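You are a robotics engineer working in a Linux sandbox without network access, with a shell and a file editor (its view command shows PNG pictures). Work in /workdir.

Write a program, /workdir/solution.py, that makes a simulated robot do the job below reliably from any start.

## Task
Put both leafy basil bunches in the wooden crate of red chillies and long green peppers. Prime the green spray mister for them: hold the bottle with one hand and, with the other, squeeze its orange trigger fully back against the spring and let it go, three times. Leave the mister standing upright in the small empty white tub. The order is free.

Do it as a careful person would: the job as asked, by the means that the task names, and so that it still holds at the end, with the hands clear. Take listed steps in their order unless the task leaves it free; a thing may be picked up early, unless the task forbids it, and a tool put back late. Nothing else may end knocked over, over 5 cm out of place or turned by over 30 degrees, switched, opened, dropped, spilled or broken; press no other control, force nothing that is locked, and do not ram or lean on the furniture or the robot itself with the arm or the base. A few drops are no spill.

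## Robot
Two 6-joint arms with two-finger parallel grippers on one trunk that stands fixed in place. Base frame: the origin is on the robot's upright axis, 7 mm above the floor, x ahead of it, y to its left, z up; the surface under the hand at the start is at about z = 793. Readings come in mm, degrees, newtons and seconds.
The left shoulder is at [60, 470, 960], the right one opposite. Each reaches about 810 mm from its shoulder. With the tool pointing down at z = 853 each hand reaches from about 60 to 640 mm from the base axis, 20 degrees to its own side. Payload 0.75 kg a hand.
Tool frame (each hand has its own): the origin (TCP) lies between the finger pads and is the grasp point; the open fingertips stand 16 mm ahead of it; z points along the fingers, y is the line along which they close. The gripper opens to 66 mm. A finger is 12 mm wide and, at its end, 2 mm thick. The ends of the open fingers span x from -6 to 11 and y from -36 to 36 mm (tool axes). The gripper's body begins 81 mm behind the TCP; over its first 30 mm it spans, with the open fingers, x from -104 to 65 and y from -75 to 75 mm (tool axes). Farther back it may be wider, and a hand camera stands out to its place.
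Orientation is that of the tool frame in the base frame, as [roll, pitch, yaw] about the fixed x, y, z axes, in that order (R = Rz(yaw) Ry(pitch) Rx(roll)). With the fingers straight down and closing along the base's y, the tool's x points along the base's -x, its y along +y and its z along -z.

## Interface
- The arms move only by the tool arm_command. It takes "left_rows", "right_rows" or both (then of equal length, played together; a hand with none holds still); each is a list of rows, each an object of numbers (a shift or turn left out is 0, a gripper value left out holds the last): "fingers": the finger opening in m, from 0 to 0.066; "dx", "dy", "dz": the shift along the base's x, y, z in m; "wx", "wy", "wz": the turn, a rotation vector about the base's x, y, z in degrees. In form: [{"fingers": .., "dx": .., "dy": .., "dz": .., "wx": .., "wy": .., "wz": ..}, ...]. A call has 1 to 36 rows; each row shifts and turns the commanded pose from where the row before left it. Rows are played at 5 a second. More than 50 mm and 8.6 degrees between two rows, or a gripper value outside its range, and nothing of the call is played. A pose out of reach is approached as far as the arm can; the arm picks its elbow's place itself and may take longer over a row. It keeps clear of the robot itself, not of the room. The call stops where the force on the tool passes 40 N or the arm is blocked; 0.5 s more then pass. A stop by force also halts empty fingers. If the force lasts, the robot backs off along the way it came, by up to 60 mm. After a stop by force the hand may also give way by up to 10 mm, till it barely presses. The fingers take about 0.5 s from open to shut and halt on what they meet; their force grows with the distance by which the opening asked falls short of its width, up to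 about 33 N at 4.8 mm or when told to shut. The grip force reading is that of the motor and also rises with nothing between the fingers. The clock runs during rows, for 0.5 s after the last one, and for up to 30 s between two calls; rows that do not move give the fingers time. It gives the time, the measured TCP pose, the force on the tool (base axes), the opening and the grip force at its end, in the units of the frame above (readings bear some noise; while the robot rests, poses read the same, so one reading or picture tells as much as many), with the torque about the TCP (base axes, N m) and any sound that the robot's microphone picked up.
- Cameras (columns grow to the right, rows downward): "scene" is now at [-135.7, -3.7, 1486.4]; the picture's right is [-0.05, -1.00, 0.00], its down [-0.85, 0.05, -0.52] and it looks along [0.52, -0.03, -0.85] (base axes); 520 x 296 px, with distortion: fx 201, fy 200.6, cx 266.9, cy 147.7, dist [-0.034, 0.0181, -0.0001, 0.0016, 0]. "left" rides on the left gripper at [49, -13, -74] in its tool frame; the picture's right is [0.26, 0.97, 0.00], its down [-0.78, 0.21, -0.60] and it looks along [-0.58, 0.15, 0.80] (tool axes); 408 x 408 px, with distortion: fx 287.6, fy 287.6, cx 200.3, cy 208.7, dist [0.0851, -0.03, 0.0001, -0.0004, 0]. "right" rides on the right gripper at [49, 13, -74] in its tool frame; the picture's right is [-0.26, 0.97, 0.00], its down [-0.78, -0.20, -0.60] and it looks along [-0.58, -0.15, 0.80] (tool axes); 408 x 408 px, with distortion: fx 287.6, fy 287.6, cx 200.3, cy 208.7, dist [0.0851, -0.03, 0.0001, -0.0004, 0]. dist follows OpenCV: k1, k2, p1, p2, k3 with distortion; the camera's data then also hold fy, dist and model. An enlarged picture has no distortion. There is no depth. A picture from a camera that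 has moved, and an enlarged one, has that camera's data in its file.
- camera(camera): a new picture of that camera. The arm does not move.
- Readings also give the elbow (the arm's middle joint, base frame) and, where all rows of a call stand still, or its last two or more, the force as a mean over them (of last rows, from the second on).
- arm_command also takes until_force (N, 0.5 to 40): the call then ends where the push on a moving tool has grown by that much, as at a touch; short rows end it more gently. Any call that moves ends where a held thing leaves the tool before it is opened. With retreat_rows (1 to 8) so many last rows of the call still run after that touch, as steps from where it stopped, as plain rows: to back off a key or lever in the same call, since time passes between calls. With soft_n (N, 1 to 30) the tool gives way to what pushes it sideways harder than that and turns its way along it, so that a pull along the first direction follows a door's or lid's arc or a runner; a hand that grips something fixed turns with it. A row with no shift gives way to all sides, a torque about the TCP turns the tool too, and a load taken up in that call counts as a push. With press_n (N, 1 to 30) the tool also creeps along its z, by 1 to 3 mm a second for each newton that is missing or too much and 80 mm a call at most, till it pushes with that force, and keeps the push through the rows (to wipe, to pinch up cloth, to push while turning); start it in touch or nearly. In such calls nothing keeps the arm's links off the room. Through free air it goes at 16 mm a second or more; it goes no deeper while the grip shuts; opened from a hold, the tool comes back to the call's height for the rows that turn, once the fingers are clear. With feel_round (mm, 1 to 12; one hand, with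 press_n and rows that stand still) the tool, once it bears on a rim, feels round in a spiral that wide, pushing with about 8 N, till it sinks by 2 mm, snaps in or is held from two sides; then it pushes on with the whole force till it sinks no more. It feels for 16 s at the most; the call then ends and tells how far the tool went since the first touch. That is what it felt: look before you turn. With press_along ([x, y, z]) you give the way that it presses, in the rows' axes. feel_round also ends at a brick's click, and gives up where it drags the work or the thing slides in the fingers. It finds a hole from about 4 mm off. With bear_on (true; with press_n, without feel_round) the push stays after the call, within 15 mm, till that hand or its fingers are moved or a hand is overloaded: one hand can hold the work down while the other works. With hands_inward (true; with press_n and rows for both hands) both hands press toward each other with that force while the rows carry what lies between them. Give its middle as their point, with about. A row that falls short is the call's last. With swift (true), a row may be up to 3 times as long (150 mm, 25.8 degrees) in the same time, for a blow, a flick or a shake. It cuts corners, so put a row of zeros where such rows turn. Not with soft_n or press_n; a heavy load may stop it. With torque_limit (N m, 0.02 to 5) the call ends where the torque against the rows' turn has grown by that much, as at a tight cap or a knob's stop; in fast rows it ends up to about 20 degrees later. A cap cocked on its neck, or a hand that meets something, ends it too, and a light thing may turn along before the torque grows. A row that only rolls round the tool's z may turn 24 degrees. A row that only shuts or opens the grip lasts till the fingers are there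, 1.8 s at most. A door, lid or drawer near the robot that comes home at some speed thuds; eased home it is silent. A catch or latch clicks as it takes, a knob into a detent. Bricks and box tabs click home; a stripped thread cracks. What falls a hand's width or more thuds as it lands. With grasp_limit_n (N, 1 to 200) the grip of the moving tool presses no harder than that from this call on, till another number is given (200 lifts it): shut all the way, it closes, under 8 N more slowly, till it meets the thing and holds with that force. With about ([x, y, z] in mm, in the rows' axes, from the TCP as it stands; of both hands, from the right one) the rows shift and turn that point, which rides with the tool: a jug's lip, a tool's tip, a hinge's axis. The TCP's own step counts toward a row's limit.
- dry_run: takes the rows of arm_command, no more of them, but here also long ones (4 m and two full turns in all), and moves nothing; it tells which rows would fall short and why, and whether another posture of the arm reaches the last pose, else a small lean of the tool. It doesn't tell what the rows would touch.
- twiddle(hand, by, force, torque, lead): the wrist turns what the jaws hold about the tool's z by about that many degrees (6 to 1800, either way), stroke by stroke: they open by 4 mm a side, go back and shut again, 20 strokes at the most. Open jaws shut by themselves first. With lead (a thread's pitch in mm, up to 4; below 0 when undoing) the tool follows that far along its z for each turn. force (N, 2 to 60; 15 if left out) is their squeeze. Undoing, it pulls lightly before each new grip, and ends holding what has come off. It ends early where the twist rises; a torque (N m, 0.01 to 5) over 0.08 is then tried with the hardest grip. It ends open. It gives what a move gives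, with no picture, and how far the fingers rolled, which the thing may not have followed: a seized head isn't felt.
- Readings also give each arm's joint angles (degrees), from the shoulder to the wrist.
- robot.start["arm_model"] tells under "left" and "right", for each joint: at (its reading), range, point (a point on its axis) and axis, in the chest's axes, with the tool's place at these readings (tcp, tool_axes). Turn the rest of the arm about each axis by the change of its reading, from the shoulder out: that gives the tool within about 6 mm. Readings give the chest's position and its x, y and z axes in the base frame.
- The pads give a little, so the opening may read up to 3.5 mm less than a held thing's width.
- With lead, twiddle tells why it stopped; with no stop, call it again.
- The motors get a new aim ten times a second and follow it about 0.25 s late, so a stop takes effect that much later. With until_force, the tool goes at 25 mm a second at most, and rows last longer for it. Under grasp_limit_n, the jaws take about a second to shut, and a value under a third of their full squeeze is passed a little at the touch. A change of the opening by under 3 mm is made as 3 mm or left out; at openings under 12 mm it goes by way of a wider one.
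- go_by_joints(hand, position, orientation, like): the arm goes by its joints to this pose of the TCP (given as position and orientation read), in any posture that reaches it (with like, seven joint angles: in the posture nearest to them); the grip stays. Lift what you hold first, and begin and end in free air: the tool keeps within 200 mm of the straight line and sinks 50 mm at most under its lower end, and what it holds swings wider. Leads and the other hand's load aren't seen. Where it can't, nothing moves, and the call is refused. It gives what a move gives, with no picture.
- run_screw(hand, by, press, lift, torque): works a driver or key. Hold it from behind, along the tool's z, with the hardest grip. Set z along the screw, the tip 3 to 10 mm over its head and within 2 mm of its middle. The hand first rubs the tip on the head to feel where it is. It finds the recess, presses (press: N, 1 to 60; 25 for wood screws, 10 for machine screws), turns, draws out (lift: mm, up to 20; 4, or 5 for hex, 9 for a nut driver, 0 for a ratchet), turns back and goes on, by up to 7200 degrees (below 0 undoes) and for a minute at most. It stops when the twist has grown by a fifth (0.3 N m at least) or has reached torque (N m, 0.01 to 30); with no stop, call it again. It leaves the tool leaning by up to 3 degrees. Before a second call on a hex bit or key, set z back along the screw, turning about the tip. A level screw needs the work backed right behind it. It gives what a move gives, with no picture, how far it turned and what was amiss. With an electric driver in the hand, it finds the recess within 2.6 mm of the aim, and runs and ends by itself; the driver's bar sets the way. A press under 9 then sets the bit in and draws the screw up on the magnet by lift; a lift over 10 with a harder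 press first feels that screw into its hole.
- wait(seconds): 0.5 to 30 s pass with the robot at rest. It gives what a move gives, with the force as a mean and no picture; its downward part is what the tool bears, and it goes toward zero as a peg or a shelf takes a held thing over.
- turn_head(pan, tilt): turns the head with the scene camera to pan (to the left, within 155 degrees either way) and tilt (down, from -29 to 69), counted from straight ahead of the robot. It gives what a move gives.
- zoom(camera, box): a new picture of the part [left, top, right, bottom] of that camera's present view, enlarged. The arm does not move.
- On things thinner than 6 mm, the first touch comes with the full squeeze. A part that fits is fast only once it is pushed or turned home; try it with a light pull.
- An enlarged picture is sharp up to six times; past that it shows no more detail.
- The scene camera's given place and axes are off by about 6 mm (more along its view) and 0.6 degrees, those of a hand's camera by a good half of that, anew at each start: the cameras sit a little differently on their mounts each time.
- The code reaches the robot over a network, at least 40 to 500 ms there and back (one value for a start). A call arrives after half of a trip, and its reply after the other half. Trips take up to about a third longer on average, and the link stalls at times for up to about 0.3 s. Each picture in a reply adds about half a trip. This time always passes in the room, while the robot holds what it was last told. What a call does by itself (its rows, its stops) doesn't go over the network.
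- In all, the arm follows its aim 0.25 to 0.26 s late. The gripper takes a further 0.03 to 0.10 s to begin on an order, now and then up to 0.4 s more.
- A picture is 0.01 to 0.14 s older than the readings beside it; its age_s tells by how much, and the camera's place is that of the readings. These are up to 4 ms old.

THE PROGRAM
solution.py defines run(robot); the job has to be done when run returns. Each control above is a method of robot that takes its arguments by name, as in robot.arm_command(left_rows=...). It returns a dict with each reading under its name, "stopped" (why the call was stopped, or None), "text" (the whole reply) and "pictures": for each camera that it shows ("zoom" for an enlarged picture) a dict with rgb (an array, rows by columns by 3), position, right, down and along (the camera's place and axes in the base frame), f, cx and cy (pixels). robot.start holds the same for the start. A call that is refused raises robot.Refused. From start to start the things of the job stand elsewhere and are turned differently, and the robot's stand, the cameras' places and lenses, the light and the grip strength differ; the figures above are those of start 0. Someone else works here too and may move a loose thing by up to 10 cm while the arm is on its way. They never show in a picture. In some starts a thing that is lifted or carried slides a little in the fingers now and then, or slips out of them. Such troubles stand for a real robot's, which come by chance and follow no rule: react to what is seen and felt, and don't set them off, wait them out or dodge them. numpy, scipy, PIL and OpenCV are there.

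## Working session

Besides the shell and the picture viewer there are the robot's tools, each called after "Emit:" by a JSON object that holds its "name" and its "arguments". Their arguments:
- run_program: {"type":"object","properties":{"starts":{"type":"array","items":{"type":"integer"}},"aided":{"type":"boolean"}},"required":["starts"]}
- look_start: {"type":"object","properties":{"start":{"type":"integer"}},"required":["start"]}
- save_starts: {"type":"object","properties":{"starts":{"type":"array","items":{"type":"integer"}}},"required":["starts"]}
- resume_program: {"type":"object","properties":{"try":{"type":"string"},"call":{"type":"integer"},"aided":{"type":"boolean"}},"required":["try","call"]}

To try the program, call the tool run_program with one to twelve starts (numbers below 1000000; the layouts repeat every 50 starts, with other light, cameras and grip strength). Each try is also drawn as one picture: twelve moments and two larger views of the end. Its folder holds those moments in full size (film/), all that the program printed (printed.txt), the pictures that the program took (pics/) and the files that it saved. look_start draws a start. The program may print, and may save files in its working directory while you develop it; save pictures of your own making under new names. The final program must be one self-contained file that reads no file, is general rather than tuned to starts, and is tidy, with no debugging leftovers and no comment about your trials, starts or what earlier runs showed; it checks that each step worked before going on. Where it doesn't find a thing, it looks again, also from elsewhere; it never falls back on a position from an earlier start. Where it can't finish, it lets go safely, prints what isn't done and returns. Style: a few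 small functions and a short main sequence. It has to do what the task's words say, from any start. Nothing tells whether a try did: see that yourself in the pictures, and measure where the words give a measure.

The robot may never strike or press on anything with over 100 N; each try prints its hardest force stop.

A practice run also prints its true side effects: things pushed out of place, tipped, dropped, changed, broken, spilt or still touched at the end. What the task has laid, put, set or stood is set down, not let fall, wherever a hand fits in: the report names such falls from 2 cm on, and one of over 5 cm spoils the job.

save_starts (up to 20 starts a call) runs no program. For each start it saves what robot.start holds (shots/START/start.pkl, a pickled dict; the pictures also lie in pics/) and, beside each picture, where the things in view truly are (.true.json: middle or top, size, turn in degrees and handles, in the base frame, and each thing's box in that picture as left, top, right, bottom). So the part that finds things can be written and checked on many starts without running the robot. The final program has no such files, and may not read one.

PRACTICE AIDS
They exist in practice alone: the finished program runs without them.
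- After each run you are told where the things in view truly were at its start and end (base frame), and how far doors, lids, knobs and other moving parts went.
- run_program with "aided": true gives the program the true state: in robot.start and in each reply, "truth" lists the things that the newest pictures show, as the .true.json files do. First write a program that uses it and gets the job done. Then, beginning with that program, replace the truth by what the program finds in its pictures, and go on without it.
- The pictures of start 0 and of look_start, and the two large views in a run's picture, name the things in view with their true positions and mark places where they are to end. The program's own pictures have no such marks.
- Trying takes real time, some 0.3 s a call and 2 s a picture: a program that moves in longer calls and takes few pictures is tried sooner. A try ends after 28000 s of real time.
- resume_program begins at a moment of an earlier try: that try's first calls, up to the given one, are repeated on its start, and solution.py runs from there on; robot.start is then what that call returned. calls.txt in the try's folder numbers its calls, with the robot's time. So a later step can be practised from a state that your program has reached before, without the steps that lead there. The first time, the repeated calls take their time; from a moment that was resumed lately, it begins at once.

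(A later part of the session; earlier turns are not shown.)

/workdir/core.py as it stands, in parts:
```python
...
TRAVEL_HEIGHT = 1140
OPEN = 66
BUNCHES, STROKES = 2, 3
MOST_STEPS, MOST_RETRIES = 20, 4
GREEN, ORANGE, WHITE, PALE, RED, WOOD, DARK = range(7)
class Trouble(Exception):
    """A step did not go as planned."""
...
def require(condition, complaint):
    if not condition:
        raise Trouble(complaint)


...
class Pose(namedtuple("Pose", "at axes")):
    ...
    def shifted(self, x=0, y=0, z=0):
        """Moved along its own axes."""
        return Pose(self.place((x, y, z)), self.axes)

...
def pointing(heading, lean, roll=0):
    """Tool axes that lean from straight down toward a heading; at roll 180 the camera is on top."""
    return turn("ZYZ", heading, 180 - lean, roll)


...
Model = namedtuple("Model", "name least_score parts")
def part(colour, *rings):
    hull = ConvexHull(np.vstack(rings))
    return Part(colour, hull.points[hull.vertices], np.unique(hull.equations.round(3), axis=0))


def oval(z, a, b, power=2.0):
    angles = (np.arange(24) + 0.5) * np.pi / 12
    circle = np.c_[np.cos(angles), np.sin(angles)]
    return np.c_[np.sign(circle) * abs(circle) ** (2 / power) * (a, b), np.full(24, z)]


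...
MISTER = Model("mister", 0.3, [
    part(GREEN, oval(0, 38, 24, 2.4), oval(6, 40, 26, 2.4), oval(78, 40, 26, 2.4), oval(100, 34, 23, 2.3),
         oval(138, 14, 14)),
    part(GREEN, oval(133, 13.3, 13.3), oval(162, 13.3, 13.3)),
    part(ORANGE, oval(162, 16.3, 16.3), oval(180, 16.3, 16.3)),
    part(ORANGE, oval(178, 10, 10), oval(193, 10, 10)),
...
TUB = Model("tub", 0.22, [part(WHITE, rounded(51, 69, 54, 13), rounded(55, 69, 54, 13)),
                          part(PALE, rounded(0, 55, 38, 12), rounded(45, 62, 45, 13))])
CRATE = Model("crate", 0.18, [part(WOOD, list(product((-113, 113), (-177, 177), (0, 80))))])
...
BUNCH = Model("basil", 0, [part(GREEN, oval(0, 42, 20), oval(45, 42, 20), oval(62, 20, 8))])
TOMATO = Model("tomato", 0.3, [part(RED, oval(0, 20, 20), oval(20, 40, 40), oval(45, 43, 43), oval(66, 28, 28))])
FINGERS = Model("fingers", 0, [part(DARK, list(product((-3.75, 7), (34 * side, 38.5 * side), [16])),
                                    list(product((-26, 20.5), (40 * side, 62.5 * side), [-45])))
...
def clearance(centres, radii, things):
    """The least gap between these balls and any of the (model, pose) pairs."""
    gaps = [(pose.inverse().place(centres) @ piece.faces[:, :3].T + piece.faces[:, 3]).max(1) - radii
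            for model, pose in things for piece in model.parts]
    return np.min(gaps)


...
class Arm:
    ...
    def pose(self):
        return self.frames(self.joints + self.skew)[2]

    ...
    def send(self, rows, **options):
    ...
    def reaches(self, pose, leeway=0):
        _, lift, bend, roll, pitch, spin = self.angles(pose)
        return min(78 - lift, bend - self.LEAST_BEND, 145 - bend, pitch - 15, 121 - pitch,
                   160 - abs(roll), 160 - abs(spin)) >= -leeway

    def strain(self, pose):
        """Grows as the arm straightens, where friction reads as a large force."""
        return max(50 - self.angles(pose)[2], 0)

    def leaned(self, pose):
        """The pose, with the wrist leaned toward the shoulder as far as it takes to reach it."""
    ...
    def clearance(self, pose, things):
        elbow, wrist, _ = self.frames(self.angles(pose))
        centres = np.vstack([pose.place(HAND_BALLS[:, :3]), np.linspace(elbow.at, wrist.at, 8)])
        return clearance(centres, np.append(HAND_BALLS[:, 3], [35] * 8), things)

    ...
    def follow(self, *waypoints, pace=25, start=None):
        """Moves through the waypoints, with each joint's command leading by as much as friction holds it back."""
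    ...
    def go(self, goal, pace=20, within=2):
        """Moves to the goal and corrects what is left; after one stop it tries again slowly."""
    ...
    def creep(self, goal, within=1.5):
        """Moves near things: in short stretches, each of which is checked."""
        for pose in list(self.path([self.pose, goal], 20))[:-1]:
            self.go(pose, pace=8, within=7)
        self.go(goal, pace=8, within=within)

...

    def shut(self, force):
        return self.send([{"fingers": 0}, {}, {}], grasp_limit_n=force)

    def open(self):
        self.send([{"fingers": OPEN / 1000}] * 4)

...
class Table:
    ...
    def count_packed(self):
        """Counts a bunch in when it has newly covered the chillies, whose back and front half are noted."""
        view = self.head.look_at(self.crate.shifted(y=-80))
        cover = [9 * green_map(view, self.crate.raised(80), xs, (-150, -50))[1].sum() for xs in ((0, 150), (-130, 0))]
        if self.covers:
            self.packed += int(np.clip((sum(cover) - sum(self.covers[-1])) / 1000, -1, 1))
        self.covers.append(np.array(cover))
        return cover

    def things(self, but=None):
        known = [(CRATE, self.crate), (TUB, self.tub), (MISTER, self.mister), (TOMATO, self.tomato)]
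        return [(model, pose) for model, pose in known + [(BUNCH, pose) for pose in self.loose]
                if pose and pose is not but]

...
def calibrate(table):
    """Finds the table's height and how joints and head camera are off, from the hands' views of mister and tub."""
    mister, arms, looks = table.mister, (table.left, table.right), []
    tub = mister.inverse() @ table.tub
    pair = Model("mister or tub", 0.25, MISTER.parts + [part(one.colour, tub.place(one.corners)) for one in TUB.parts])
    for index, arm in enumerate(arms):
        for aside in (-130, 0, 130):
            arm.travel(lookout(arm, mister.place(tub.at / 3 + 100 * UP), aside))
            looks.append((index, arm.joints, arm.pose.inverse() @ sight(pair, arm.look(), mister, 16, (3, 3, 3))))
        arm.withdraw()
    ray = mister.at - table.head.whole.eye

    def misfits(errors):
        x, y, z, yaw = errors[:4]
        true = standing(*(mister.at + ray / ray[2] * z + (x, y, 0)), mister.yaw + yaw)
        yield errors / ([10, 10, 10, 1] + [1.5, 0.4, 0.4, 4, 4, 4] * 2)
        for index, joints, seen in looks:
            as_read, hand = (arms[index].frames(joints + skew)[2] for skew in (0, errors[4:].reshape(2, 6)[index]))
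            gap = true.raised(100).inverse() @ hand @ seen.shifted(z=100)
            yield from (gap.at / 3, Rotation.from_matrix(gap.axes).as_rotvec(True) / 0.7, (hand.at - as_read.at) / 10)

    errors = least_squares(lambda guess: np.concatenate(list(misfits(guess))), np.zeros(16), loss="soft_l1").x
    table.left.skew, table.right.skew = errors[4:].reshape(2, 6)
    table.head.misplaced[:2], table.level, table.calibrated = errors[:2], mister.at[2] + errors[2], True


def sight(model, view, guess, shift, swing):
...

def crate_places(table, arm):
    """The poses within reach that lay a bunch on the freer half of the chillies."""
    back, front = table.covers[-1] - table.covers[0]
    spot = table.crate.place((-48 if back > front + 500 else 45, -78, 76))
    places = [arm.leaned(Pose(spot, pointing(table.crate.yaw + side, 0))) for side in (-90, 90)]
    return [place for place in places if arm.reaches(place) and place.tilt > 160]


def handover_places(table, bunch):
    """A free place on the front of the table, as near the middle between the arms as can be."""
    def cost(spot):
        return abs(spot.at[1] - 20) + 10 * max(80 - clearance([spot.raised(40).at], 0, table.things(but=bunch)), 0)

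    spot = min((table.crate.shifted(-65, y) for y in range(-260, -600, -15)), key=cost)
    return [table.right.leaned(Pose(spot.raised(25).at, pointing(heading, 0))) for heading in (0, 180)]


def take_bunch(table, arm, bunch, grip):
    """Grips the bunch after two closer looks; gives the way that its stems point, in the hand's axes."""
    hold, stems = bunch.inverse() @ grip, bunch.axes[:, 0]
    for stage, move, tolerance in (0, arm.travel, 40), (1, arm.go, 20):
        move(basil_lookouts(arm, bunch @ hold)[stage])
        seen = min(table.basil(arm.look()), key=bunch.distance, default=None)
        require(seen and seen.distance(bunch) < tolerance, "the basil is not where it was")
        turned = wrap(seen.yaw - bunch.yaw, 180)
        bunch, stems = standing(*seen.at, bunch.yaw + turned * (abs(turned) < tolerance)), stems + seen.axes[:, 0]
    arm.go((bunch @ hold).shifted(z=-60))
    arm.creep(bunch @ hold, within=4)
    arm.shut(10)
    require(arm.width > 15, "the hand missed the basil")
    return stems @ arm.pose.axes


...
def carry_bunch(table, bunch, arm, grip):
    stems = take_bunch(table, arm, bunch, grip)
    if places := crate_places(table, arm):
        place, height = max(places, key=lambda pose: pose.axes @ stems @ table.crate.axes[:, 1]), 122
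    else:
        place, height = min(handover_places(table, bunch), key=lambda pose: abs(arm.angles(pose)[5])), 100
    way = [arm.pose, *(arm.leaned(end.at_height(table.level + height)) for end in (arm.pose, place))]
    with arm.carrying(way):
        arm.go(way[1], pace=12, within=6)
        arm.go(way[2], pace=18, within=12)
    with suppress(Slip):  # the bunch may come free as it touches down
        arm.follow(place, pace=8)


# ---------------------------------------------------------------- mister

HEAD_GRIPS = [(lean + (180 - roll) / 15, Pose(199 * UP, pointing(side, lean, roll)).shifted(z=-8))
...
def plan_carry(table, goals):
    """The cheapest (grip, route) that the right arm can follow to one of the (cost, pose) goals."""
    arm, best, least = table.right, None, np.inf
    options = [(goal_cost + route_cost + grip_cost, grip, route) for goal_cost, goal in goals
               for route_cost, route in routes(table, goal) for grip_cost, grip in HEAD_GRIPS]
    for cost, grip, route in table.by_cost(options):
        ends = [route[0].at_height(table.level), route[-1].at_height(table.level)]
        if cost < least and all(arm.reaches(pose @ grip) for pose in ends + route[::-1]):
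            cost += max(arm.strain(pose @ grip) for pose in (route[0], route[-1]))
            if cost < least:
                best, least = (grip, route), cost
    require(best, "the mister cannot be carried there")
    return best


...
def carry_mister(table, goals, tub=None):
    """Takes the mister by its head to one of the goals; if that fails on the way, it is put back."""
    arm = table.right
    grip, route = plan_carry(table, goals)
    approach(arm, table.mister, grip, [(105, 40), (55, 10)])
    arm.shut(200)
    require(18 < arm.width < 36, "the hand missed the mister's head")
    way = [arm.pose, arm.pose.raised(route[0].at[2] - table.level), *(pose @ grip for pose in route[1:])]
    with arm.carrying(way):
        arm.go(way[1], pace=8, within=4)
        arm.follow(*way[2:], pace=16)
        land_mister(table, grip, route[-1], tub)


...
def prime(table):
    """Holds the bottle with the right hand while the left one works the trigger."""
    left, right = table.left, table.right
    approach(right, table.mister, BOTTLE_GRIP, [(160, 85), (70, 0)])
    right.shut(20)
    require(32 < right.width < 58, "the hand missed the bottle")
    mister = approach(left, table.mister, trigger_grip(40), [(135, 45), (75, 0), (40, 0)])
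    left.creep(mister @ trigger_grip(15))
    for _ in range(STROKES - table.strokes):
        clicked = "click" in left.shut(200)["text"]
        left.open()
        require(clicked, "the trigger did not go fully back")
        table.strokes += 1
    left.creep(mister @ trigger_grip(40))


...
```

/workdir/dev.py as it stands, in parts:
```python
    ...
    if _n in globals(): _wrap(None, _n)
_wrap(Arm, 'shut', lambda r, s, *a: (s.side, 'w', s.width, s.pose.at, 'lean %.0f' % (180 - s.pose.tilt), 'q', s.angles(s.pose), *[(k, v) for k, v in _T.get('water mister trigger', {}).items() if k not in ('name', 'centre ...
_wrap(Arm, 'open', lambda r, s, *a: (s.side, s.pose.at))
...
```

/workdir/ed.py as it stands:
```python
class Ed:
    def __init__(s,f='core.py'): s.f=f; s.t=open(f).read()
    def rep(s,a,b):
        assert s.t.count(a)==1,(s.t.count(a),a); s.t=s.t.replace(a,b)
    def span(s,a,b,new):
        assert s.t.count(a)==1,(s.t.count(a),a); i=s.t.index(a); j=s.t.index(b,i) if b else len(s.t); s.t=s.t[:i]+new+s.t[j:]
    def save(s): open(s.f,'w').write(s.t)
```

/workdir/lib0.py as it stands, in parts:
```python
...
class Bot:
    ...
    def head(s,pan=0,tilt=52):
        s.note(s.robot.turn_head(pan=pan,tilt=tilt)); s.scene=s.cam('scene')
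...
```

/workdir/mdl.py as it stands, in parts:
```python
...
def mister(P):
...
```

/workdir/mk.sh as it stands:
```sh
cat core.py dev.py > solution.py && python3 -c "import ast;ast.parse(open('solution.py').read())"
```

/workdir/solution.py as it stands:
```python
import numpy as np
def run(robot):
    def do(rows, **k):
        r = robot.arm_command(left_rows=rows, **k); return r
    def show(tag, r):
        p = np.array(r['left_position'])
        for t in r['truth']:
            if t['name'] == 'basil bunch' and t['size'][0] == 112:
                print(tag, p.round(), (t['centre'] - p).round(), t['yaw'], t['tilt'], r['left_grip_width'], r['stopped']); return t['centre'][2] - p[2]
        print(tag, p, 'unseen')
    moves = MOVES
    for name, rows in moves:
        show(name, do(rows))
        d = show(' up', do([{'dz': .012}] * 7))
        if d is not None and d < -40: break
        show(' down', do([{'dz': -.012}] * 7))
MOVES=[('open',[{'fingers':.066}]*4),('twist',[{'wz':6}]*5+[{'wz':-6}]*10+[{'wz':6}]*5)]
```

```bash
cd /workdir && cp core.py core_v3.py && python3 - <<'E'
from ed import Ed
e=Ed()
e.rep('''FINGERS = Model(''','''DISPLAY = Model("produce behind the crate's row", 0, [
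    part(ORANGE, np.vstack([oval(0, 125, 125), oval(190, 125, 125)]) + (215, -175, 0)),
    part(ORANGE, list(product((150, 350), (-250, 350), (0, 235)))),
    part(GREEN, list(product((175, 350), (-900, -250), (0, 170))))])
FINGERS = Model(''')
e.rep('''    def shut(self, force):
        return self.send([{"fingers": 0}, {}, {}], grasp_limit_n=force)''','''    def shut(self, force, width=0):
        return self.send([{"fingers": width / 1000}] * 4, grasp_limit_n=force)''')
e.rep('''sum(self.covers[-1])) / 1000''','''sum(self.covers[-1])) / 1500''')
e.rep('''        known = [(CRATE, self.crate), (TUB, self.tub), (MISTER, self.mister), (TOMATO, self.tomato)]
        return [(model, pose) for model, pose in known + [(BUNCH, pose) for pose in self.loose]
                if pose and pose is not but]''','''        known = [(CRATE, self.crate), (DISPLAY, self.crate), (TUB, self.tub), (MISTER, self.mister),
                 (TOMATO, self.tomato), *((BUNCH, pose) for pose in self.loose)]
        return [(model, pose) for model, pose in known if pose and pose is not but]''')
e.rep('''    table.head.misplaced[:2], table.level, table.calibrated = errors[:2], mister.at[2] + errors[2], True
''','''    table.head.misplaced[:2], table.level, table.calibrated = errors[:2], mister.at[2] + errors[2], True
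    table.covers.clear()
''')
e.span('def crate_places','def handover_places','''def crate_places(table, arm):
    """The poses within reach that lay a bunch on the freer half of the chillies, clear of the produce behind."""
    back, front = table.covers[-1] - table.covers[0]
    spot = table.crate.place((-48 if back > front + 500 else 42, -74, 77))
    places = [arm.leaned(Pose(spot, pointing(table.crate.yaw, lean, side)))
              for lean, side in product(range(-16, 25, 8), (-90, 90))]
    return [place for place in places if arm.reaches(place) and abs(place.axes[2, 0]) < 0.3 and place.tilt > 150
            and arm.clearance(place, [(DISPLAY, table.crate)]) > 25]


''')
e.rep('''    arm.go((bunch @ hold).shifted(z=-60))
    arm.creep(bunch @ hold, within=4)
    arm.shut(10)
    require(arm.width > 15, "the hand missed the basil")
    return stems @ arm.pose.axes
''','''    arm.go(arm.leaned((bunch @ hold).shifted(z=-60)))
    arm.creep(arm.leaned(bunch @ hold), within=4)
    arm.shut(GENTLY)
    require(arm.width > 15, "the hand missed the basil")
    return stems @ arm.pose.axes


def let_go(arm):
    """Leaves a laid bunch. If it jams in the open hand and rises too, it is laid again and nudged free."""
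    laid = arm.pose
    for nudge in (0, 14, -14, 20, -20):
        arm.open()
        arm.follow(laid.shifted(y=nudge), laid, arm.leaned(laid.shifted(z=-68)), pace=8)
        arm.shut(GENTLY, 32)
        if arm.width < 40:
            return
        arm.follow(laid, pace=8)
    raise Trouble("the basil sticks in the hand")
''')
e.rep('''        place, height = max(places, key=lambda pose: pose.axes @ stems @ table.crate.axes[:, 1]), 122
''','''        top, height = arm.pose.axes[2], 122
        place = max(places, key=lambda pose: np.sign(pose.axes @ stems @ table.crate.axes[:, 1]) + pose.axes[2] @ top)
''')
e.rep('''        arm.follow(place, pace=8)


# ---''','''        arm.follow(place, pace=8)
    let_go(arm)


# ---''')
e.rep('''OPEN = 66
''','''OPEN = 66
GENTLY, FIRMLY, HARDEST = 10, 20, 200
''')
e.rep('arm.shut(200)','arm.shut(HARDEST)'); e.rep('right.shut(20)','right.shut(FIRMLY)'); e.rep('left.shut(200)','left.shut(HARDEST)')
e.rep('''            cost += max(arm.strain(pose @ grip) for pose in (route[0], route[-1]))
''','''            cost += max(arm.strain(pose @ grip) for pose in (route[0], route[-1]))
            cost += 5 * max(25 - min(arm.clearance(end @ grip, table.things(but=table.mister)) for end in ends), 0)
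''')
e.save()
e=Ed('dev.py')
e.rep("*[(k, v) for k, v in _T.get('water mister trigger', {}).items() if k not in ('name', 'centre', 'size', 'yaw', 'tilt', 'foot_top_z') and s.side == 'left' and s.pose.tilt < 130][:1]","_T.get('water mister trigger', {}).get('now') if s.side == 'left' and s.pose.tilt < 130 else ''")
e.save()
E
sh mk.sh; grep -n "def withdraw" -A10 core.py
```

```text
549:    def withdraw(self):
550-        """Opens the hand, backs it out and takes it out of the head camera's way."""
551-        if self.width < OPEN - 2:
552-            self.open()
553-        if self.pose.at[2] < TRAVEL_HEIGHT - 90:
554-            self.creep(self.leaned(self.pose.shifted(z=-60)), within=7)
555-        if self.pose.distance(self.rest) > 50:
556-            self.travel(self.rest)
557-
558-
559-# ---------------------------------------------------------------- what is on the table
```

```bash
cd /workdir && python3 - <<'E'
from ed import Ed
e=Ed()
e.rep('''[{"fingers": width / 1000}] * 4''','''[{"fingers": width / 1000}, {}, {}]''')
e.save()
E
sh mk.sh
```

```text
(no output)
```

Emit:
{"name": "run_program", "arguments": {"starts": [3,14,0,2,4,5,6,8,10,11,12,13], "aided": true}}

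```text
start 3: the program ran to its end; ended at 413 s after 210 calls; force stops 0; side effects: none; picture: runs/025_start3/film.png
truly, at the start (base frame, mm): basil bunch middle [340.0, 2.0, 829.0], turned 5.0 degrees; chilli crate middle [372.0, 254.0, 834.0], turned -85.0 degrees; basil bunch middle [348.0, -87.0, 821.0], turned 5.0 degrees; water mister middle [374.0, -199.0, 905.0], turned 110.0 degrees; water mister trigger middle [384.0, -227.0, 973.0], turned to -0.0 degrees (shut 0.0, open 20.0); small serving tub top [507.0, -192.0, 796.0], turned 8.0 degrees; red chilli middle [334.0, 140.0, 805.0], turned 10.0 degrees; red chilli middle [282.0, 175.0, 804.0], turned 103.0 degrees; red chilli middle [298.0, 178.0, 806.0], turned 112.0 degrees; red chilli middle [357.0, 173.0, 805.0], turned -173.0 degrees; red chilli middle [384.0, 148.0, 821.0], turned -170.0 degrees; red chilli middle [366.0, 156.0, 808.0], turned -164.0 degrees; long green pepper middle [334.0, 270.0, 844.0], turned 89.0 degrees; red chilli middle [381.0, 186.0, 821.0], turned -165.0 degrees; red chilli middle [378.0, 122.0, 803.0], turned -13.0 degrees; long green pepper middle [370.0, 284.0, 863.0], turned 104.0 degrees
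truly, at the end (base frame, mm): basil bunch middle [443.0, 176.0, 875.0], turned 80.0 degrees; chilli crate middle [372.0, 253.0, 834.0], turned -85.0 degrees; basil bunch middle [349.0, 176.0, 874.0], turned 76.0 degrees; water mister middle [515.0, -192.0, 909.0], turned -171.0 degrees; water mister trigger middle [545.0, -187.0, 977.0], turned to -0.0 degrees (shut 0.0, open 20.0); long green pepper middle [273.0, 331.0, 849.0], turned -97.0 degrees; long green pepper middle [337.0, 305.0, 867.0], turned 98.0 degrees; long green pepper middle [288.0, 308.0, 856.0], turned -105.0 degrees; orange tomato middle [531.0, 432.0, 902.0], turned -74.0 degrees; long green pepper middle [361.0, 381.0, 828.0], turned 5.0 degrees; long green pepper middle [312.0, 306.0, 851.0], turned -95.0 degrees; long green pepper middle [374.0, 406.0, 806.0], turned -10.0 degrees; long green pepper middle [306.0, 315.0, 834.0], turned -99.0 degrees; long green pepper middle [373.0, 346.0, 823.0], turned 35.0 degrees; long green pepper middle [368.0, 278.0, 861.0], turned 100.0 degrees; long green pepper middle [377.0, 287.0, 846.0], turned -90.0 degrees
truly, parts that move: water mister trigger turns from 0 (shut) to 20 (open) degrees: -0 at the start, -0 to 20 on the way, -0 at the end
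Done.

start 14: the program ran to its end; ended at 397 s after 235 calls; force stops 0; side effects: basil is still touched; picture: runs/025_start14/film.png
truly, at the start (base frame, mm): basil bunch middle [375.0, 9.0, 846.0], turned -5.0 degrees; chilli crate middle [449.0, 253.0, 851.0], turned -95.0 degrees; basil bunch middle [367.0, -80.0, 838.0], turned -5.0 degrees; water mister middle [506.0, -288.0, 922.0], turned 160.0 degrees; small serving tub top [502.0, -154.0, 813.0], turned -95.0 degrees; red chilli middle [364.0, 190.0, 822.0], turned 102.0 degrees; red chilli middle [421.0, 175.0, 822.0], turned 177.0 degrees; red chilli middle [427.0, 157.0, 825.0], turned -174.0 degrees; red chilli middle [443.0, 146.0, 838.0], turned -180.0 degrees; red chilli middle [446.0, 184.0, 838.0], turned -175.0 degrees; long green pepper middle [414.0, 274.0, 861.0], turned 80.0 degrees; small serving tub middle [502.0, -154.0, 837.0], turned -95.0 degrees; long green pepper middle [375.0, 321.0, 878.0], turned -114.0 degrees; red chilli middle [486.0, 127.0, 823.0], turned 168.0 degrees; long green pepper middle [355.0, 294.0, 836.0], turned 84.0 degrees; long green pepper middle [452.0, 283.0, 880.0], turned 94.0 degrees
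truly, at the end (base frame, mm): basil bunch middle [499.0, 162.0, 887.0], turned 79.0 degrees; chilli crate middle [445.0, 252.0, 851.0], turned -96.0 degrees; basil bunch middle [294.0, 523.0, 1161.0], turned 22.0 degrees; water mister middle [506.0, -288.0, 922.0], turned 160.0 degrees; small serving tub top [502.0, -154.0, 813.0], turned -95.0 degrees; long green pepper middle [362.0, 348.0, 866.0], turned -108.0 degrees; long green pepper middle [373.0, 324.0, 864.0], turned -115.0 degrees; long green pepper middle [423.0, 310.0, 884.0], turned 100.0 degrees; long green pepper middle [398.0, 316.0, 866.0], turned -107.0 degrees; long green pepper middle [392.0, 326.0, 850.0], turned -110.0 degrees; long green pepper middle [430.0, 394.0, 823.0], turned -15.0 degrees; long green pepper middle [459.0, 379.0, 845.0], turned -6.0 degrees; long green pepper middle [476.0, 402.0, 823.0], turned -21.0 degrees; long green pepper middle [464.0, 344.0, 840.0], turned 25.0 degrees; long green pepper middle [455.0, 278.0, 879.0], turned 99.0 degrees; long green pepper middle [444.0, 282.0, 864.0], turned 89.0 degrees
truly, parts that move: water mister trigger turns from 0 (shut) to 20 (open) degrees: -0 at the start, -0 to -0 on the way, -0 at the end
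Looking again: the basil sticks in the hand
Looking again: the basil is not where it was
Looking again: the basil is not where it was
Looking again: the left arm does not reach
Looking again: the basil is not where it was
Not done: both basil bunches in the crate, three squeezes of the trigger, the mister upright in the tub

start 0: the program ran to its end; ended at 446 s after 222 calls; force stops 0; side effects: none; picture: runs/025_start0/film.png
truly, at the start (base frame, mm): basil bunch middle [318.0, -17.0, 829.0], turned -2.0 degrees; chilli crate middle [377.0, 231.0, 834.0], turned -92.0 degrees; basil bunch middle [293.0, -118.0, 822.0], turned -89.0 degrees; water mister middle [400.0, -306.0, 905.0], turned -42.0 degrees; water mister trigger middle [377.0, -286.0, 973.0], turned to -0.0 degrees (shut 0.0, open 20.0); small serving tub top [455.0, -172.0, 796.0], turned -92.0 degrees; pickling cucumber middle [590.0, -196.0, 942.0], turned 92.0 degrees; pickling cucumber middle [606.0, -273.0, 923.0], turned -66.0 degrees; pickling cucumber middle [599.0, -283.0, 894.0], turned -82.0 degrees; red chilli middle [378.0, 124.0, 821.0], turned -177.0 degrees; red chilli middle [361.0, 134.0, 808.0], turned -171.0 degrees; red chilli middle [354.0, 151.0, 805.0], turned -179.0 degrees; pickling cucumber middle [589.0, -196.0, 897.0], turned 120.0 degrees; pickling cucumber middle [633.0, -263.0, 932.0], turned 113.0 degrees; red chilli middle [296.0, 163.0, 806.0], turned 106.0 degrees; red chilli middle [280.0, 161.0, 804.0], turned 97.0 degrees
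truly, at the end (base frame, mm): basil bunch middle [439.0, 145.0, 873.0], turned 84.0 degrees; chilli crate middle [377.0, 231.0, 834.0], turned -92.0 degrees; basil bunch middle [329.0, 155.0, 859.0], turned 140.0 degrees; water mister middle [456.0, -166.0, 909.0], turned -92.0 degrees; water mister trigger middle [457.0, -135.0, 977.0], turned to -0.0 degrees (shut 0.0, open 20.0); small serving tub top [455.0, -172.0, 796.0], turned -92.0 degrees; long green pepper middle [289.0, 320.0, 849.0], turned -104.0 degrees; long green pepper middle [301.0, 296.0, 854.0], turned -112.0 degrees; long green pepper middle [349.0, 288.0, 868.0], turned 93.0 degrees; long green pepper middle [382.0, 359.0, 829.0], turned -2.0 degrees; long green pepper middle [326.0, 291.0, 851.0], turned -102.0 degrees; long green pepper middle [352.0, 371.0, 806.0], turned -10.0 degrees; long green pepper middle [319.0, 300.0, 835.0], turned -105.0 degrees; long green pepper middle [397.0, 383.0, 806.0], turned -17.0 degrees; orange tomato middle [555.0, 390.0, 902.0], turned -80.0 degrees; long green pepper middle [341.0, 332.0, 809.0], turned -41.0 degrees
truly, parts that move: water mister trigger turns from 0 (shut) to 20 (open) degrees: -0 at the start, -0 to 20 on the way, -0 at the end
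Looking again: the basil is not where it was
Done.

start 2: the program ran to its end; ended at 434 s after 225 calls; force stops 0; side effects: none; picture: runs/025_start2/film.png
truly, at the start (base frame, mm): basil bunch middle [333.0, 70.0, 844.0], turned -3.0 degrees; chilli crate middle [396.0, 316.0, 849.0], turned -92.0 degrees; basil bunch middle [295.0, -30.0, 836.0], turned -154.0 degrees; water mister middle [339.0, -161.0, 920.0], turned -68.0 degrees; water mister trigger middle [328.0, -133.0, 988.0], turned to -0.0 degrees (shut 0.0, open 20.0); small serving tub top [467.0, -88.0, 811.0], turned -93.0 degrees; long green pepper middle [398.0, 346.0, 878.0], turned 97.0 degrees; yellow oxheart tomato middle [544.0, 181.0, 946.0], turned -80.0 degrees; long green pepper middle [360.0, 336.0, 859.0], turned 82.0 degrees; long green pepper middle [366.0, 375.0, 883.0], turned 92.0 degrees; red chilli middle [395.0, 209.0, 836.0], turned -177.0 degrees; red chilli middle [397.0, 248.0, 837.0], turned -172.0 degrees; red chilli middle [453.0, 226.0, 858.0], turned -153.0 degrees; long green pepper middle [386.0, 348.0, 864.0], turned 84.0 degrees; red chilli middle [372.0, 237.0, 820.0], turned 180.0 degrees; red chilli middle [379.0, 219.0, 823.0], turned -172.0 degrees
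truly, at the end (base frame, mm): basil bunch middle [455.0, 260.0, 897.0], turned 91.0 degrees; chilli crate middle [396.0, 316.0, 849.0], turned -92.0 degrees; basil bunch middle [350.0, 251.0, 883.0], turned 98.0 degrees; water mister middle [465.0, -78.0, 924.0], turned -91.0 degrees; water mister trigger middle [466.0, -47.0, 992.0], turned to -0.0 degrees (shut 0.0, open 20.0); small serving tub top [467.0, -87.0, 811.0], turned -93.0 degrees; long green pepper middle [311.0, 406.0, 867.0], turned -102.0 degrees; long green pepper middle [320.0, 381.0, 875.0], turned -112.0 degrees; long green pepper middle [368.0, 374.0, 883.0], turned 92.0 degrees; long green pepper middle [343.0, 377.0, 867.0], turned -101.0 degrees; long green pepper middle [338.0, 387.0, 850.0], turned -107.0 degrees; long green pepper middle [402.0, 445.0, 844.0], turned -3.0 degrees; long green pepper middle [397.0, 344.0, 877.0], turned 96.0 degrees; long green pepper middle [373.0, 457.0, 821.0], turned -11.0 degrees; long green pepper middle [386.0, 346.0, 863.0], turned 83.0 degrees; long green pepper middle [361.0, 418.0, 824.0], turned -42.0 degrees
truly, parts that move: water mister trigger turns from 0 (shut) to 20 (open) degrees: -0 at the start, -0 to 20 on the way, -0 at the end
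Looking again: the basil is not where it was
Done.

start 4: the program ran to its end; ended at 360 s after 210 calls; force stops 0; side effects: none; picture: runs/025_start4/film.png
truly, at the start (base frame, mm): basil bunch middle [319.0, -3.0, 846.0], turned 1.0 degrees; chilli crate middle [366.0, 248.0, 851.0], turned -89.0 degrees; basil bunch middle [283.0, -108.0, 838.0], turned -81.0 degrees; water mister middle [405.0, -295.0, 922.0], turned 158.0 degrees; small serving tub top [463.0, -151.0, 813.0], turned -89.0 degrees; red chilli middle [372.0, 141.0, 838.0], turned -174.0 degrees; red chilli middle [355.0, 150.0, 825.0], turned -168.0 degrees; red chilli middle [347.0, 167.0, 822.0], turned -177.0 degrees; yellow oxheart tomato middle [523.0, 122.0, 948.0], turned -77.0 degrees; red chilli middle [288.0, 176.0, 823.0], turned 109.0 degrees; red chilli middle [273.0, 173.0, 821.0], turned 100.0 degrees; pink beef tomato middle [452.0, 27.0, 846.0], turned -80.0 degrees; red chilli middle [371.0, 179.0, 838.0], turned -168.0 degrees; red chilli middle [417.0, 126.0, 823.0], turned 174.0 degrees; red chilli middle [429.0, 161.0, 860.0], turned -150.0 degrees; yellow oxheart tomato middle [549.0, 35.0, 934.0], turned -75.0 degrees
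truly, at the end (base frame, mm): basil bunch middle [427.0, 184.0, 896.0], turned 95.0 degrees; chilli crate middle [366.0, 248.0, 851.0], turned -89.0 degrees; basil bunch middle [330.0, 176.0, 885.0], turned 100.0 degrees; water mister middle [460.0, -141.0, 926.0], turned -89.0 degrees; water mister trigger middle [459.0, -110.0, 994.0], turned to -0.0 degrees (shut 0.0, open 20.0); small serving tub top [463.0, -151.0, 813.0], turned -89.0 degrees; long green pepper middle [276.0, 332.0, 868.0], turned -98.0 degrees; long green pepper middle [286.0, 308.0, 877.0], turned -108.0 degrees; long green pepper middle [335.0, 303.0, 885.0], turned 96.0 degrees; long green pepper middle [364.0, 376.0, 846.0], turned 1.0 degrees; long green pepper middle [310.0, 305.0, 868.0], turned -97.0 degrees; long green pepper middle [334.0, 386.0, 823.0], turned -8.0 degrees; orange tomato middle [536.0, 415.0, 919.0], turned -78.0 degrees; long green pepper middle [379.0, 400.0, 823.0], turned -14.0 degrees; long green pepper middle [304.0, 315.0, 852.0], turned -103.0 degrees; long green pepper middle [374.0, 341.0, 840.0], turned 30.0 degrees
truly, parts that move: water mister trigger turns from 0 (shut) to 20 (open) degrees: -0 at the start, -0 to 20 on the way, -0 at the end
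Done.

start 5: the program ran to its end; ended at 409 s after 202 calls; force stops 0; side effects: none; picture: runs/025_start5/film.png
truly, at the start (base frame, mm): basil bunch middle [378.0, 69.0, 829.0], turned 5.0 degrees; chilli crate middle [408.0, 322.0, 834.0], turned -85.0 degrees; basil bunch middle [386.0, -20.0, 822.0], turned 5.0 degrees; water mister middle [458.0, -258.0, 906.0], turned -146.0 degrees; water mister trigger middle [484.0, -240.0, 973.0], turned to -0.0 degrees (shut 0.0, open 20.0); small serving tub top [532.0, -68.0, 796.0], turned -85.0 degrees; red chilli middle [371.0, 208.0, 806.0], turned 11.0 degrees; red chilli middle [319.0, 242.0, 804.0], turned 104.0 degrees; red chilli middle [335.0, 245.0, 806.0], turned 113.0 degrees; red chilli middle [394.0, 241.0, 805.0], turned -173.0 degrees; red chilli middle [421.0, 216.0, 821.0], turned -170.0 degrees; red chilli middle [403.0, 224.0, 808.0], turned -164.0 degrees; red chilli middle [415.0, 190.0, 804.0], turned -13.0 degrees; red chilli middle [418.0, 254.0, 822.0], turned -164.0 degrees; long green pepper middle [370.0, 337.0, 845.0], turned 90.0 degrees; long green pepper middle [406.0, 352.0, 863.0], turned 104.0 degrees
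truly, at the end (base frame, mm): basil bunch middle [457.0, 262.0, 878.0], turned 102.0 degrees; chilli crate middle [408.0, 322.0, 834.0], turned -85.0 degrees; basil bunch middle [368.0, 251.0, 868.0], turned 109.0 degrees; water mister middle [539.0, -65.0, 909.0], turned -99.0 degrees; water mister trigger middle [544.0, -34.0, 977.0], turned to -0.0 degrees (shut 0.0, open 20.0); small serving tub top [532.0, -68.0, 796.0], turned -85.0 degrees; long green pepper middle [312.0, 400.0, 852.0], turned -94.0 degrees; long green pepper middle [324.0, 377.0, 859.0], turned -105.0 degrees; long green pepper middle [372.0, 376.0, 868.0], turned 100.0 degrees; long green pepper middle [348.0, 376.0, 851.0], turned -94.0 degrees; long green pepper middle [341.0, 385.0, 835.0], turned -98.0 degrees; long green pepper middle [397.0, 450.0, 829.0], turned 6.0 degrees; long green pepper middle [404.0, 349.0, 862.0], turned 103.0 degrees; long green pepper middle [366.0, 459.0, 806.0], turned -4.0 degrees; long green pepper middle [359.0, 418.0, 809.0], turned -35.0 degrees; long green pepper middle [393.0, 349.0, 847.0], turned 91.0 degrees
truly, parts that move: water mister trigger turns from 0 (shut) to 20 (open) degrees: -0 at the start, -0 to 20 on the way, -0 at the end
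Done.

start 6: the program ran to its end; ended at 439 s after 201 calls; force stops 0; side effects: none; picture: runs/025_start6/film.png
truly, at the start (base frame, mm): basil bunch middle [305.0, -95.0, 844.0], turned -2.0 degrees; chilli crate middle [367.0, 152.0, 848.0], turned -92.0 degrees; basil bunch middle [310.0, -225.0, 836.0], turned -169.0 degrees; water mister middle [327.0, -395.0, 920.0], turned -94.0 degrees; water mister trigger middle [329.0, -364.0, 988.0], turned to -0.0 degrees (shut 0.0, open 20.0); small serving tub top [440.0, -252.0, 810.0], turned -92.0 degrees; orange tomato middle [547.0, 309.0, 917.0], turned -81.0 degrees; long green pepper middle [389.0, 303.0, 820.0], turned -18.0 degrees; yellow plum tomato middle [643.0, 415.0, 937.0], turned 21.0 degrees; long green pepper middle [372.0, 281.0, 844.0], turned -4.0 degrees; yellow plum tomato middle [639.0, 344.0, 936.0], turned -35.0 degrees; yellow plum tomato middle [647.0, 411.0, 894.0], turned 0.0 degrees; yellow plum tomato middle [635.0, 370.0, 892.0], turned 71.0 degrees; yellow plum tomato middle [657.0, 380.0, 917.0], turned 150.0 degrees; yellow plum tomato middle [674.0, 388.0, 957.0], turned 88.0 degrees; long green pepper middle [282.0, 241.0, 866.0], turned -101.0 degrees
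truly, at the end (base frame, mm): basil bunch middle [427.0, 73.0, 887.0], turned 91.0 degrees; chilli crate middle [367.0, 152.0, 848.0], turned -92.0 degrees; basil bunch middle [318.0, 88.0, 883.0], turned 100.0 degrees; water mister middle [438.0, -244.0, 924.0], turned -91.0 degrees; water mister trigger middle [438.0, -213.0, 991.0], turned to -0.0 degrees (shut 0.0, open 20.0); small serving tub top [441.0, -252.0, 810.0], turned -92.0 degrees; long green pepper middle [282.0, 241.0, 866.0], turned -101.0 degrees; pickling cucumber middle [591.0, -355.0, 937.0], turned -67.0 degrees; long green pepper middle [372.0, 280.0, 844.0], turned -4.0 degrees; pickling cucumber middle [584.0, -364.0, 909.0], turned -83.0 degrees; pickling cucumber middle [610.0, -439.0, 904.0], turned -88.0 degrees; long green pepper middle [343.0, 292.0, 820.0], turned -11.0 degrees; long green pepper middle [291.0, 216.0, 875.0], turned -112.0 degrees; long green pepper middle [389.0, 303.0, 820.0], turned -18.0 degrees; pickling cucumber middle [575.0, -277.0, 956.0], turned 92.0 degrees; orange tomato middle [547.0, 309.0, 917.0], turned -81.0 degrees
truly, parts that move: water mister trigger turns from 0 (shut) to 20 (open) degrees: -0 at the start, -0 to 18.2 on the way, -0 at the end
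Done.

start 8: the program ran to its end; ended at 378 s after 204 calls; force stops 0; side effects: none; picture: runs/025_start8/film.png
truly, at the start (base frame, mm): basil bunch middle [325.0, 114.0, 844.0], turned 3.0 degrees; chilli crate middle [365.0, 366.0, 849.0], turned -87.0 degrees; basil bunch middle [346.0, -20.0, 836.0], turned -2.0 degrees; water mister middle [293.0, -184.0, 920.0], turned 103.0 degrees; water mister trigger middle [299.0, -214.0, 988.0], turned to -0.0 degrees (shut 0.0, open 20.0); small serving tub top [445.0, -145.0, 811.0], turned 31.0 degrees; red chilli middle [374.0, 259.0, 836.0], turned -172.0 degrees; red chilli middle [348.0, 285.0, 820.0], turned -175.0 degrees; red chilli middle [289.0, 291.0, 821.0], turned 111.0 degrees; pink beef tomato middle [457.0, 148.0, 844.0], turned -78.0 degrees; yellow oxheart tomato middle [525.0, 245.0, 946.0], turned -75.0 degrees; red chilli middle [372.0, 297.0, 836.0], turned -166.0 degrees; small serving tub middle [445.0, -145.0, 835.0], turned 31.0 degrees; yellow oxheart tomato middle [554.0, 159.0, 932.0], turned -73.0 degrees; red chilli middle [430.0, 281.0, 858.0], turned -148.0 degrees; red chilli middle [405.0, 292.0, 823.0], turned 171.0 degrees
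truly, at the end (base frame, mm): basil bunch middle [424.0, 299.0, 892.0], turned 98.0 degrees; chilli crate middle [365.0, 366.0, 849.0], turned -87.0 degrees; basil bunch middle [325.0, 289.0, 879.0], turned 134.0 degrees; water mister middle [451.0, -139.0, 924.0], turned -143.0 degrees; water mister trigger middle [476.0, -120.0, 992.0], turned to -0.0 degrees (shut 0.0, open 20.0); small serving tub top [445.0, -145.0, 811.0], turned 31.0 degrees; long green pepper middle [325.0, 417.0, 881.0], turned 92.0 degrees; long green pepper middle [269.0, 447.0, 864.0], turned -99.0 degrees; long green pepper middle [283.0, 425.0, 862.0], turned -107.0 degrees; long green pepper middle [312.0, 421.0, 863.0], turned -98.0 degrees; long green pepper middle [365.0, 390.0, 877.0], turned 101.0 degrees; long green pepper middle [302.0, 431.0, 848.0], turned -99.0 degrees; long green pepper middle [359.0, 494.0, 843.0], turned 3.0 degrees; long green pepper middle [373.0, 399.0, 861.0], turned -94.0 degrees; long green pepper middle [355.0, 390.0, 861.0], turned 87.0 degrees; long green pepper middle [332.0, 379.0, 859.0], turned 86.0 degrees
truly, parts that move: water mister trigger turns from 0 (shut) to 20 (open) degrees: -0 at the start, -0 to 20 on the way, -0 at the end
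Done.

start 10: the program ran to its end; ended at 393 s after 223 calls; force stops 0; side effects: basil was dropped, not set down; basil bunch was let fall 6 cm into its place; picture: runs/025_start10/film.png
truly, at the start (base frame, mm): basil bunch middle [383.0, 81.0, 831.0], turned -7.0 degrees; chilli crate middle [464.0, 322.0, 835.0], turned -97.0 degrees; basil bunch middle [383.0, -76.0, 823.0], turned 68.0 degrees; water mister middle [403.0, -199.0, 907.0], turned -14.0 degrees; water mister trigger middle [373.0, -192.0, 975.0], turned to -0.0 degrees (shut 0.0, open 20.0); small serving tub top [506.0, -85.0, 797.0], turned -97.0 degrees; red chilli middle [377.0, 262.0, 807.0], turned 101.0 degrees; red chilli middle [434.0, 246.0, 806.0], turned 176.0 degrees; red chilli middle [455.0, 216.0, 823.0], turned 179.0 degrees; pink beef tomato middle [519.0, 93.0, 831.0], turned -88.0 degrees; red chilli middle [460.0, 254.0, 823.0], turned -176.0 degrees; red chilli middle [492.0, 243.0, 809.0], turned 161.0 degrees; red chilli middle [514.0, 229.0, 844.0], turned -157.0 degrees; long green pepper middle [430.0, 345.0, 846.0], turned 78.0 degrees; small serving tub middle [506.0, -85.0, 822.0], turned -97.0 degrees; yellow oxheart tomato middle [602.0, 177.0, 933.0], turned -85.0 degrees
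truly, at the end (base frame, mm): basil bunch middle [516.0, 229.0, 865.0], turned 74.0 degrees; chilli crate middle [464.0, 323.0, 835.0], turned -97.0 degrees; basil bunch middle [402.0, 252.0, 857.0], turned 89.0 degrees; water mister middle [513.0, -76.0, 910.0], turned -98.0 degrees; water mister trigger middle [517.0, -46.0, 978.0], turned to -0.0 degrees (shut 0.0, open 20.0); small serving tub top [507.0, -85.0, 797.0], turned -97.0 degrees; long green pepper middle [383.0, 420.0, 850.0], turned -109.0 degrees; long green pepper middle [392.0, 394.0, 858.0], turned -116.0 degrees; long green pepper middle [416.0, 387.0, 853.0], turned -105.0 degrees; long green pepper middle [443.0, 381.0, 869.0], turned 88.0 degrees; long green pepper middle [412.0, 398.0, 836.0], turned -110.0 degrees; long green pepper middle [467.0, 349.0, 863.0], turned 91.0 degrees; long green pepper middle [432.0, 344.0, 846.0], turned 78.0 degrees; long green pepper middle [479.0, 450.0, 830.0], turned -7.0 degrees; long green pepper middle [436.0, 426.0, 810.0], turned -46.0 degrees; long green pepper middle [456.0, 352.0, 848.0], turned 78.0 degrees
truly, parts that move: water mister trigger turns from 0 (shut) to 20 (open) degrees: -0 at the start, -0 to 20 on the way, -0 at the end
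Looking again: stopped in row 9 (left hand): the held thing left the tool; the commanded pose is now the measured one
Done.

start 11: the program ran to its end; ended at 385 s after 222 calls; force stops 0; side effects: none; picture: runs/025_start11/film.png
truly, at the start (base frame, mm): basil bunch middle [373.0, 84.0, 836.0], turned 6.0 degrees; chilli crate middle [400.0, 337.0, 840.0], turned -84.0 degrees; basil bunch middle [382.0, -5.0, 828.0], turned 6.0 degrees; water mister middle [425.0, -134.0, 912.0], turned -68.0 degrees; water mister trigger middle [414.0, -105.0, 980.0], turned to -0.0 degrees (shut 0.0, open 20.0); small serving tub top [528.0, -53.0, 802.0], turned -84.0 degrees; red chilli middle [365.0, 222.0, 812.0], turned 11.0 degrees; red chilli middle [414.0, 231.0, 828.0], turned -169.0 degrees; red chilli middle [313.0, 256.0, 810.0], turned 104.0 degrees; red chilli middle [328.0, 259.0, 812.0], turned 113.0 degrees; red chilli middle [387.0, 255.0, 811.0], turned -172.0 degrees; red chilli middle [397.0, 239.0, 814.0], turned -163.0 degrees; red chilli middle [409.0, 204.0, 810.0], turned -12.0 degrees; red chilli middle [411.0, 269.0, 828.0], turned -164.0 degrees; long green pepper middle [362.0, 352.0, 851.0], turned 90.0 degrees; yellow oxheart tomato middle [566.0, 224.0, 938.0], turned -72.0 degrees
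truly, at the end (base frame, mm): basil bunch middle [476.0, 267.0, 876.0], turned 98.0 degrees; chilli crate middle [400.0, 337.0, 840.0], turned -84.0 degrees; basil bunch middle [364.0, 264.0, 876.0], turned 105.0 degrees; water mister middle [527.0, -39.0, 915.0], turned -95.0 degrees; water mister trigger middle [530.0, -9.0, 983.0], turned to -0.0 degrees (shut 0.0, open 20.0); small serving tub top [528.0, -53.0, 802.0], turned -84.0 degrees; long green pepper middle [304.0, 414.0, 858.0], turned -93.0 degrees; long green pepper middle [316.0, 391.0, 867.0], turned -104.0 degrees; long green pepper middle [364.0, 390.0, 874.0], turned 100.0 degrees; long green pepper middle [339.0, 390.0, 858.0], turned -93.0 degrees; long green pepper middle [332.0, 399.0, 842.0], turned -100.0 degrees; long green pepper middle [388.0, 465.0, 835.0], turned 5.0 degrees; long green pepper middle [396.0, 364.0, 868.0], turned 103.0 degrees; long green pepper middle [357.0, 473.0, 812.0], turned -4.0 degrees; long green pepper middle [385.0, 364.0, 854.0], turned 91.0 degrees; long green pepper middle [405.0, 372.0, 852.0], turned -89.0 degrees
truly, parts that move: water mister trigger turns from 0 (shut) to 20 (open) degrees: -0 at the start, -0 to 20 on the way, -0 at the end
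Looking again: the basil is not where it was
Done.

start 12: the program ran to its end; ended at 377 s after 210 calls; force stops 0; side effects: none; picture: runs/025_start12/film.png
truly, at the start (base frame, mm): basil bunch middle [366.0, 116.0, 827.0], turned -5.0 degrees; chilli crate middle [439.0, 360.0, 832.0], turned -95.0 degrees; basil bunch middle [344.0, -75.0, 820.0], turned 112.0 degrees; water mister middle [357.0, -218.0, 903.0], turned -151.0 degrees; water mister trigger middle [384.0, -203.0, 971.0], turned to -0.0 degrees (shut 0.0, open 20.0); small serving tub top [495.0, -58.0, 794.0], turned -102.0 degrees; red chilli middle [434.0, 253.0, 819.0], turned -180.0 degrees; red chilli middle [354.0, 296.0, 804.0], turned 103.0 degrees; red chilli middle [418.0, 264.0, 806.0], turned -174.0 degrees; red chilli middle [412.0, 282.0, 803.0], turned 178.0 degrees; pink beef tomato middle [501.0, 132.0, 827.0], turned -86.0 degrees; yellow oxheart tomato middle [582.0, 218.0, 930.0], turned -83.0 degrees; small serving tub middle [495.0, -58.0, 819.0], turned -102.0 degrees; yellow oxheart tomato middle [599.0, 129.0, 915.0], turned -80.0 degrees; red chilli middle [437.0, 291.0, 820.0], turned -174.0 degrees; red chilli middle [492.0, 267.0, 841.0], turned -156.0 degrees
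truly, at the end (base frame, mm): basil bunch middle [488.0, 292.0, 876.0], turned 76.0 degrees; chilli crate middle [439.0, 360.0, 832.0], turned -95.0 degrees; basil bunch middle [363.0, 298.0, 854.0], turned 97.0 degrees; water mister middle [506.0, -47.0, 907.0], turned -102.0 degrees; water mister trigger middle [513.0, -17.0, 975.0], turned to -0.0 degrees (shut 0.0, open 20.0); small serving tub top [495.0, -58.0, 794.0], turned -102.0 degrees; long green pepper middle [365.0, 427.0, 858.0], turned -114.0 degrees; long green pepper middle [358.0, 452.0, 850.0], turned -104.0 degrees; long green pepper middle [413.0, 418.0, 866.0], turned 90.0 degrees; long green pepper middle [388.0, 422.0, 850.0], turned -103.0 degrees; long green pepper middle [383.0, 433.0, 834.0], turned -110.0 degrees; long green pepper middle [440.0, 387.0, 860.0], turned 91.0 degrees; long green pepper middle [405.0, 380.0, 843.0], turned 80.0 degrees; long green pepper middle [345.0, 400.0, 817.0], turned 85.0 degrees; long green pepper middle [429.0, 390.0, 846.0], turned 80.0 degrees; long green pepper middle [451.0, 394.0, 844.0], turned -100.0 degrees
truly, parts that move: water mister trigger turns from 0 (shut) to 20 (open) degrees: -0 at the start, -0 to 20 on the way, -0 at the end
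Done.

start 13: the program ran to its end; ended at 381 s after 206 calls; force stops 0; side effects: none; picture: runs/025_start13/film.png
truly, at the start (base frame, mm): basil bunch middle [347.0, 56.0, 839.0], turned -3.0 degrees; chilli crate middle [414.0, 301.0, 844.0], turned -93.0 degrees; basil bunch middle [346.0, -81.0, 831.0], turned 157.0 degrees; water mister middle [442.0, -252.0, 915.0], turned 92.0 degrees; water mister trigger middle [443.0, -283.0, 983.0], turned to -0.0 degrees (shut 0.0, open 20.0); small serving tub top [480.0, -103.0, 806.0], turned -93.0 degrees; red chilli middle [331.0, 236.0, 816.0], turned 104.0 degrees; red chilli middle [412.0, 194.0, 831.0], turned -178.0 degrees; red chilli middle [389.0, 223.0, 815.0], turned 179.0 degrees; red chilli middle [395.0, 205.0, 818.0], turned -172.0 degrees; small serving tub middle [480.0, -103.0, 830.0], turned -93.0 degrees; red chilli middle [414.0, 233.0, 831.0], turned -173.0 degrees; yellow oxheart tomato middle [561.0, 164.0, 941.0], turned -81.0 degrees; red chilli middle [455.0, 176.0, 816.0], turned 169.0 degrees; long green pepper middle [379.0, 322.0, 854.0], turned 81.0 degrees; pink beef tomato middle [482.0, 75.0, 839.0], turned -84.0 degrees
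truly, at the end (base frame, mm): basil bunch middle [473.0, 229.0, 886.0], turned 78.0 degrees; chilli crate middle [414.0, 301.0, 844.0], turned -93.0 degrees; basil bunch middle [362.0, 236.0, 877.0], turned 106.0 degrees; water mister middle [477.0, -95.0, 919.0], turned -90.0 degrees; water mister trigger middle [477.0, -64.0, 987.0], turned to -0.0 degrees (shut 0.0, open 20.0); small serving tub top [480.0, -103.0, 806.0], turned -93.0 degrees; long green pepper middle [331.0, 392.0, 861.0], turned -102.0 degrees; long green pepper middle [339.0, 368.0, 870.0], turned -113.0 degrees; long green pepper middle [387.0, 360.0, 878.0], turned 91.0 degrees; long green pepper middle [362.0, 363.0, 862.0], turned -102.0 degrees; long green pepper middle [357.0, 373.0, 845.0], turned -108.0 degrees; long green pepper middle [422.0, 430.0, 839.0], turned -4.0 degrees; long green pepper middle [392.0, 443.0, 816.0], turned -12.0 degrees; long green pepper middle [416.0, 330.0, 872.0], turned 95.0 degrees; long green pepper middle [380.0, 404.0, 819.0], turned -43.0 degrees; long green pepper middle [405.0, 332.0, 858.0], turned 83.0 degrees
truly, parts that move: water mister trigger turns from 0 (shut) to 20 (open) degrees: -0 at the start, -0 to 20 on the way, -0 at the end
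Done.
```

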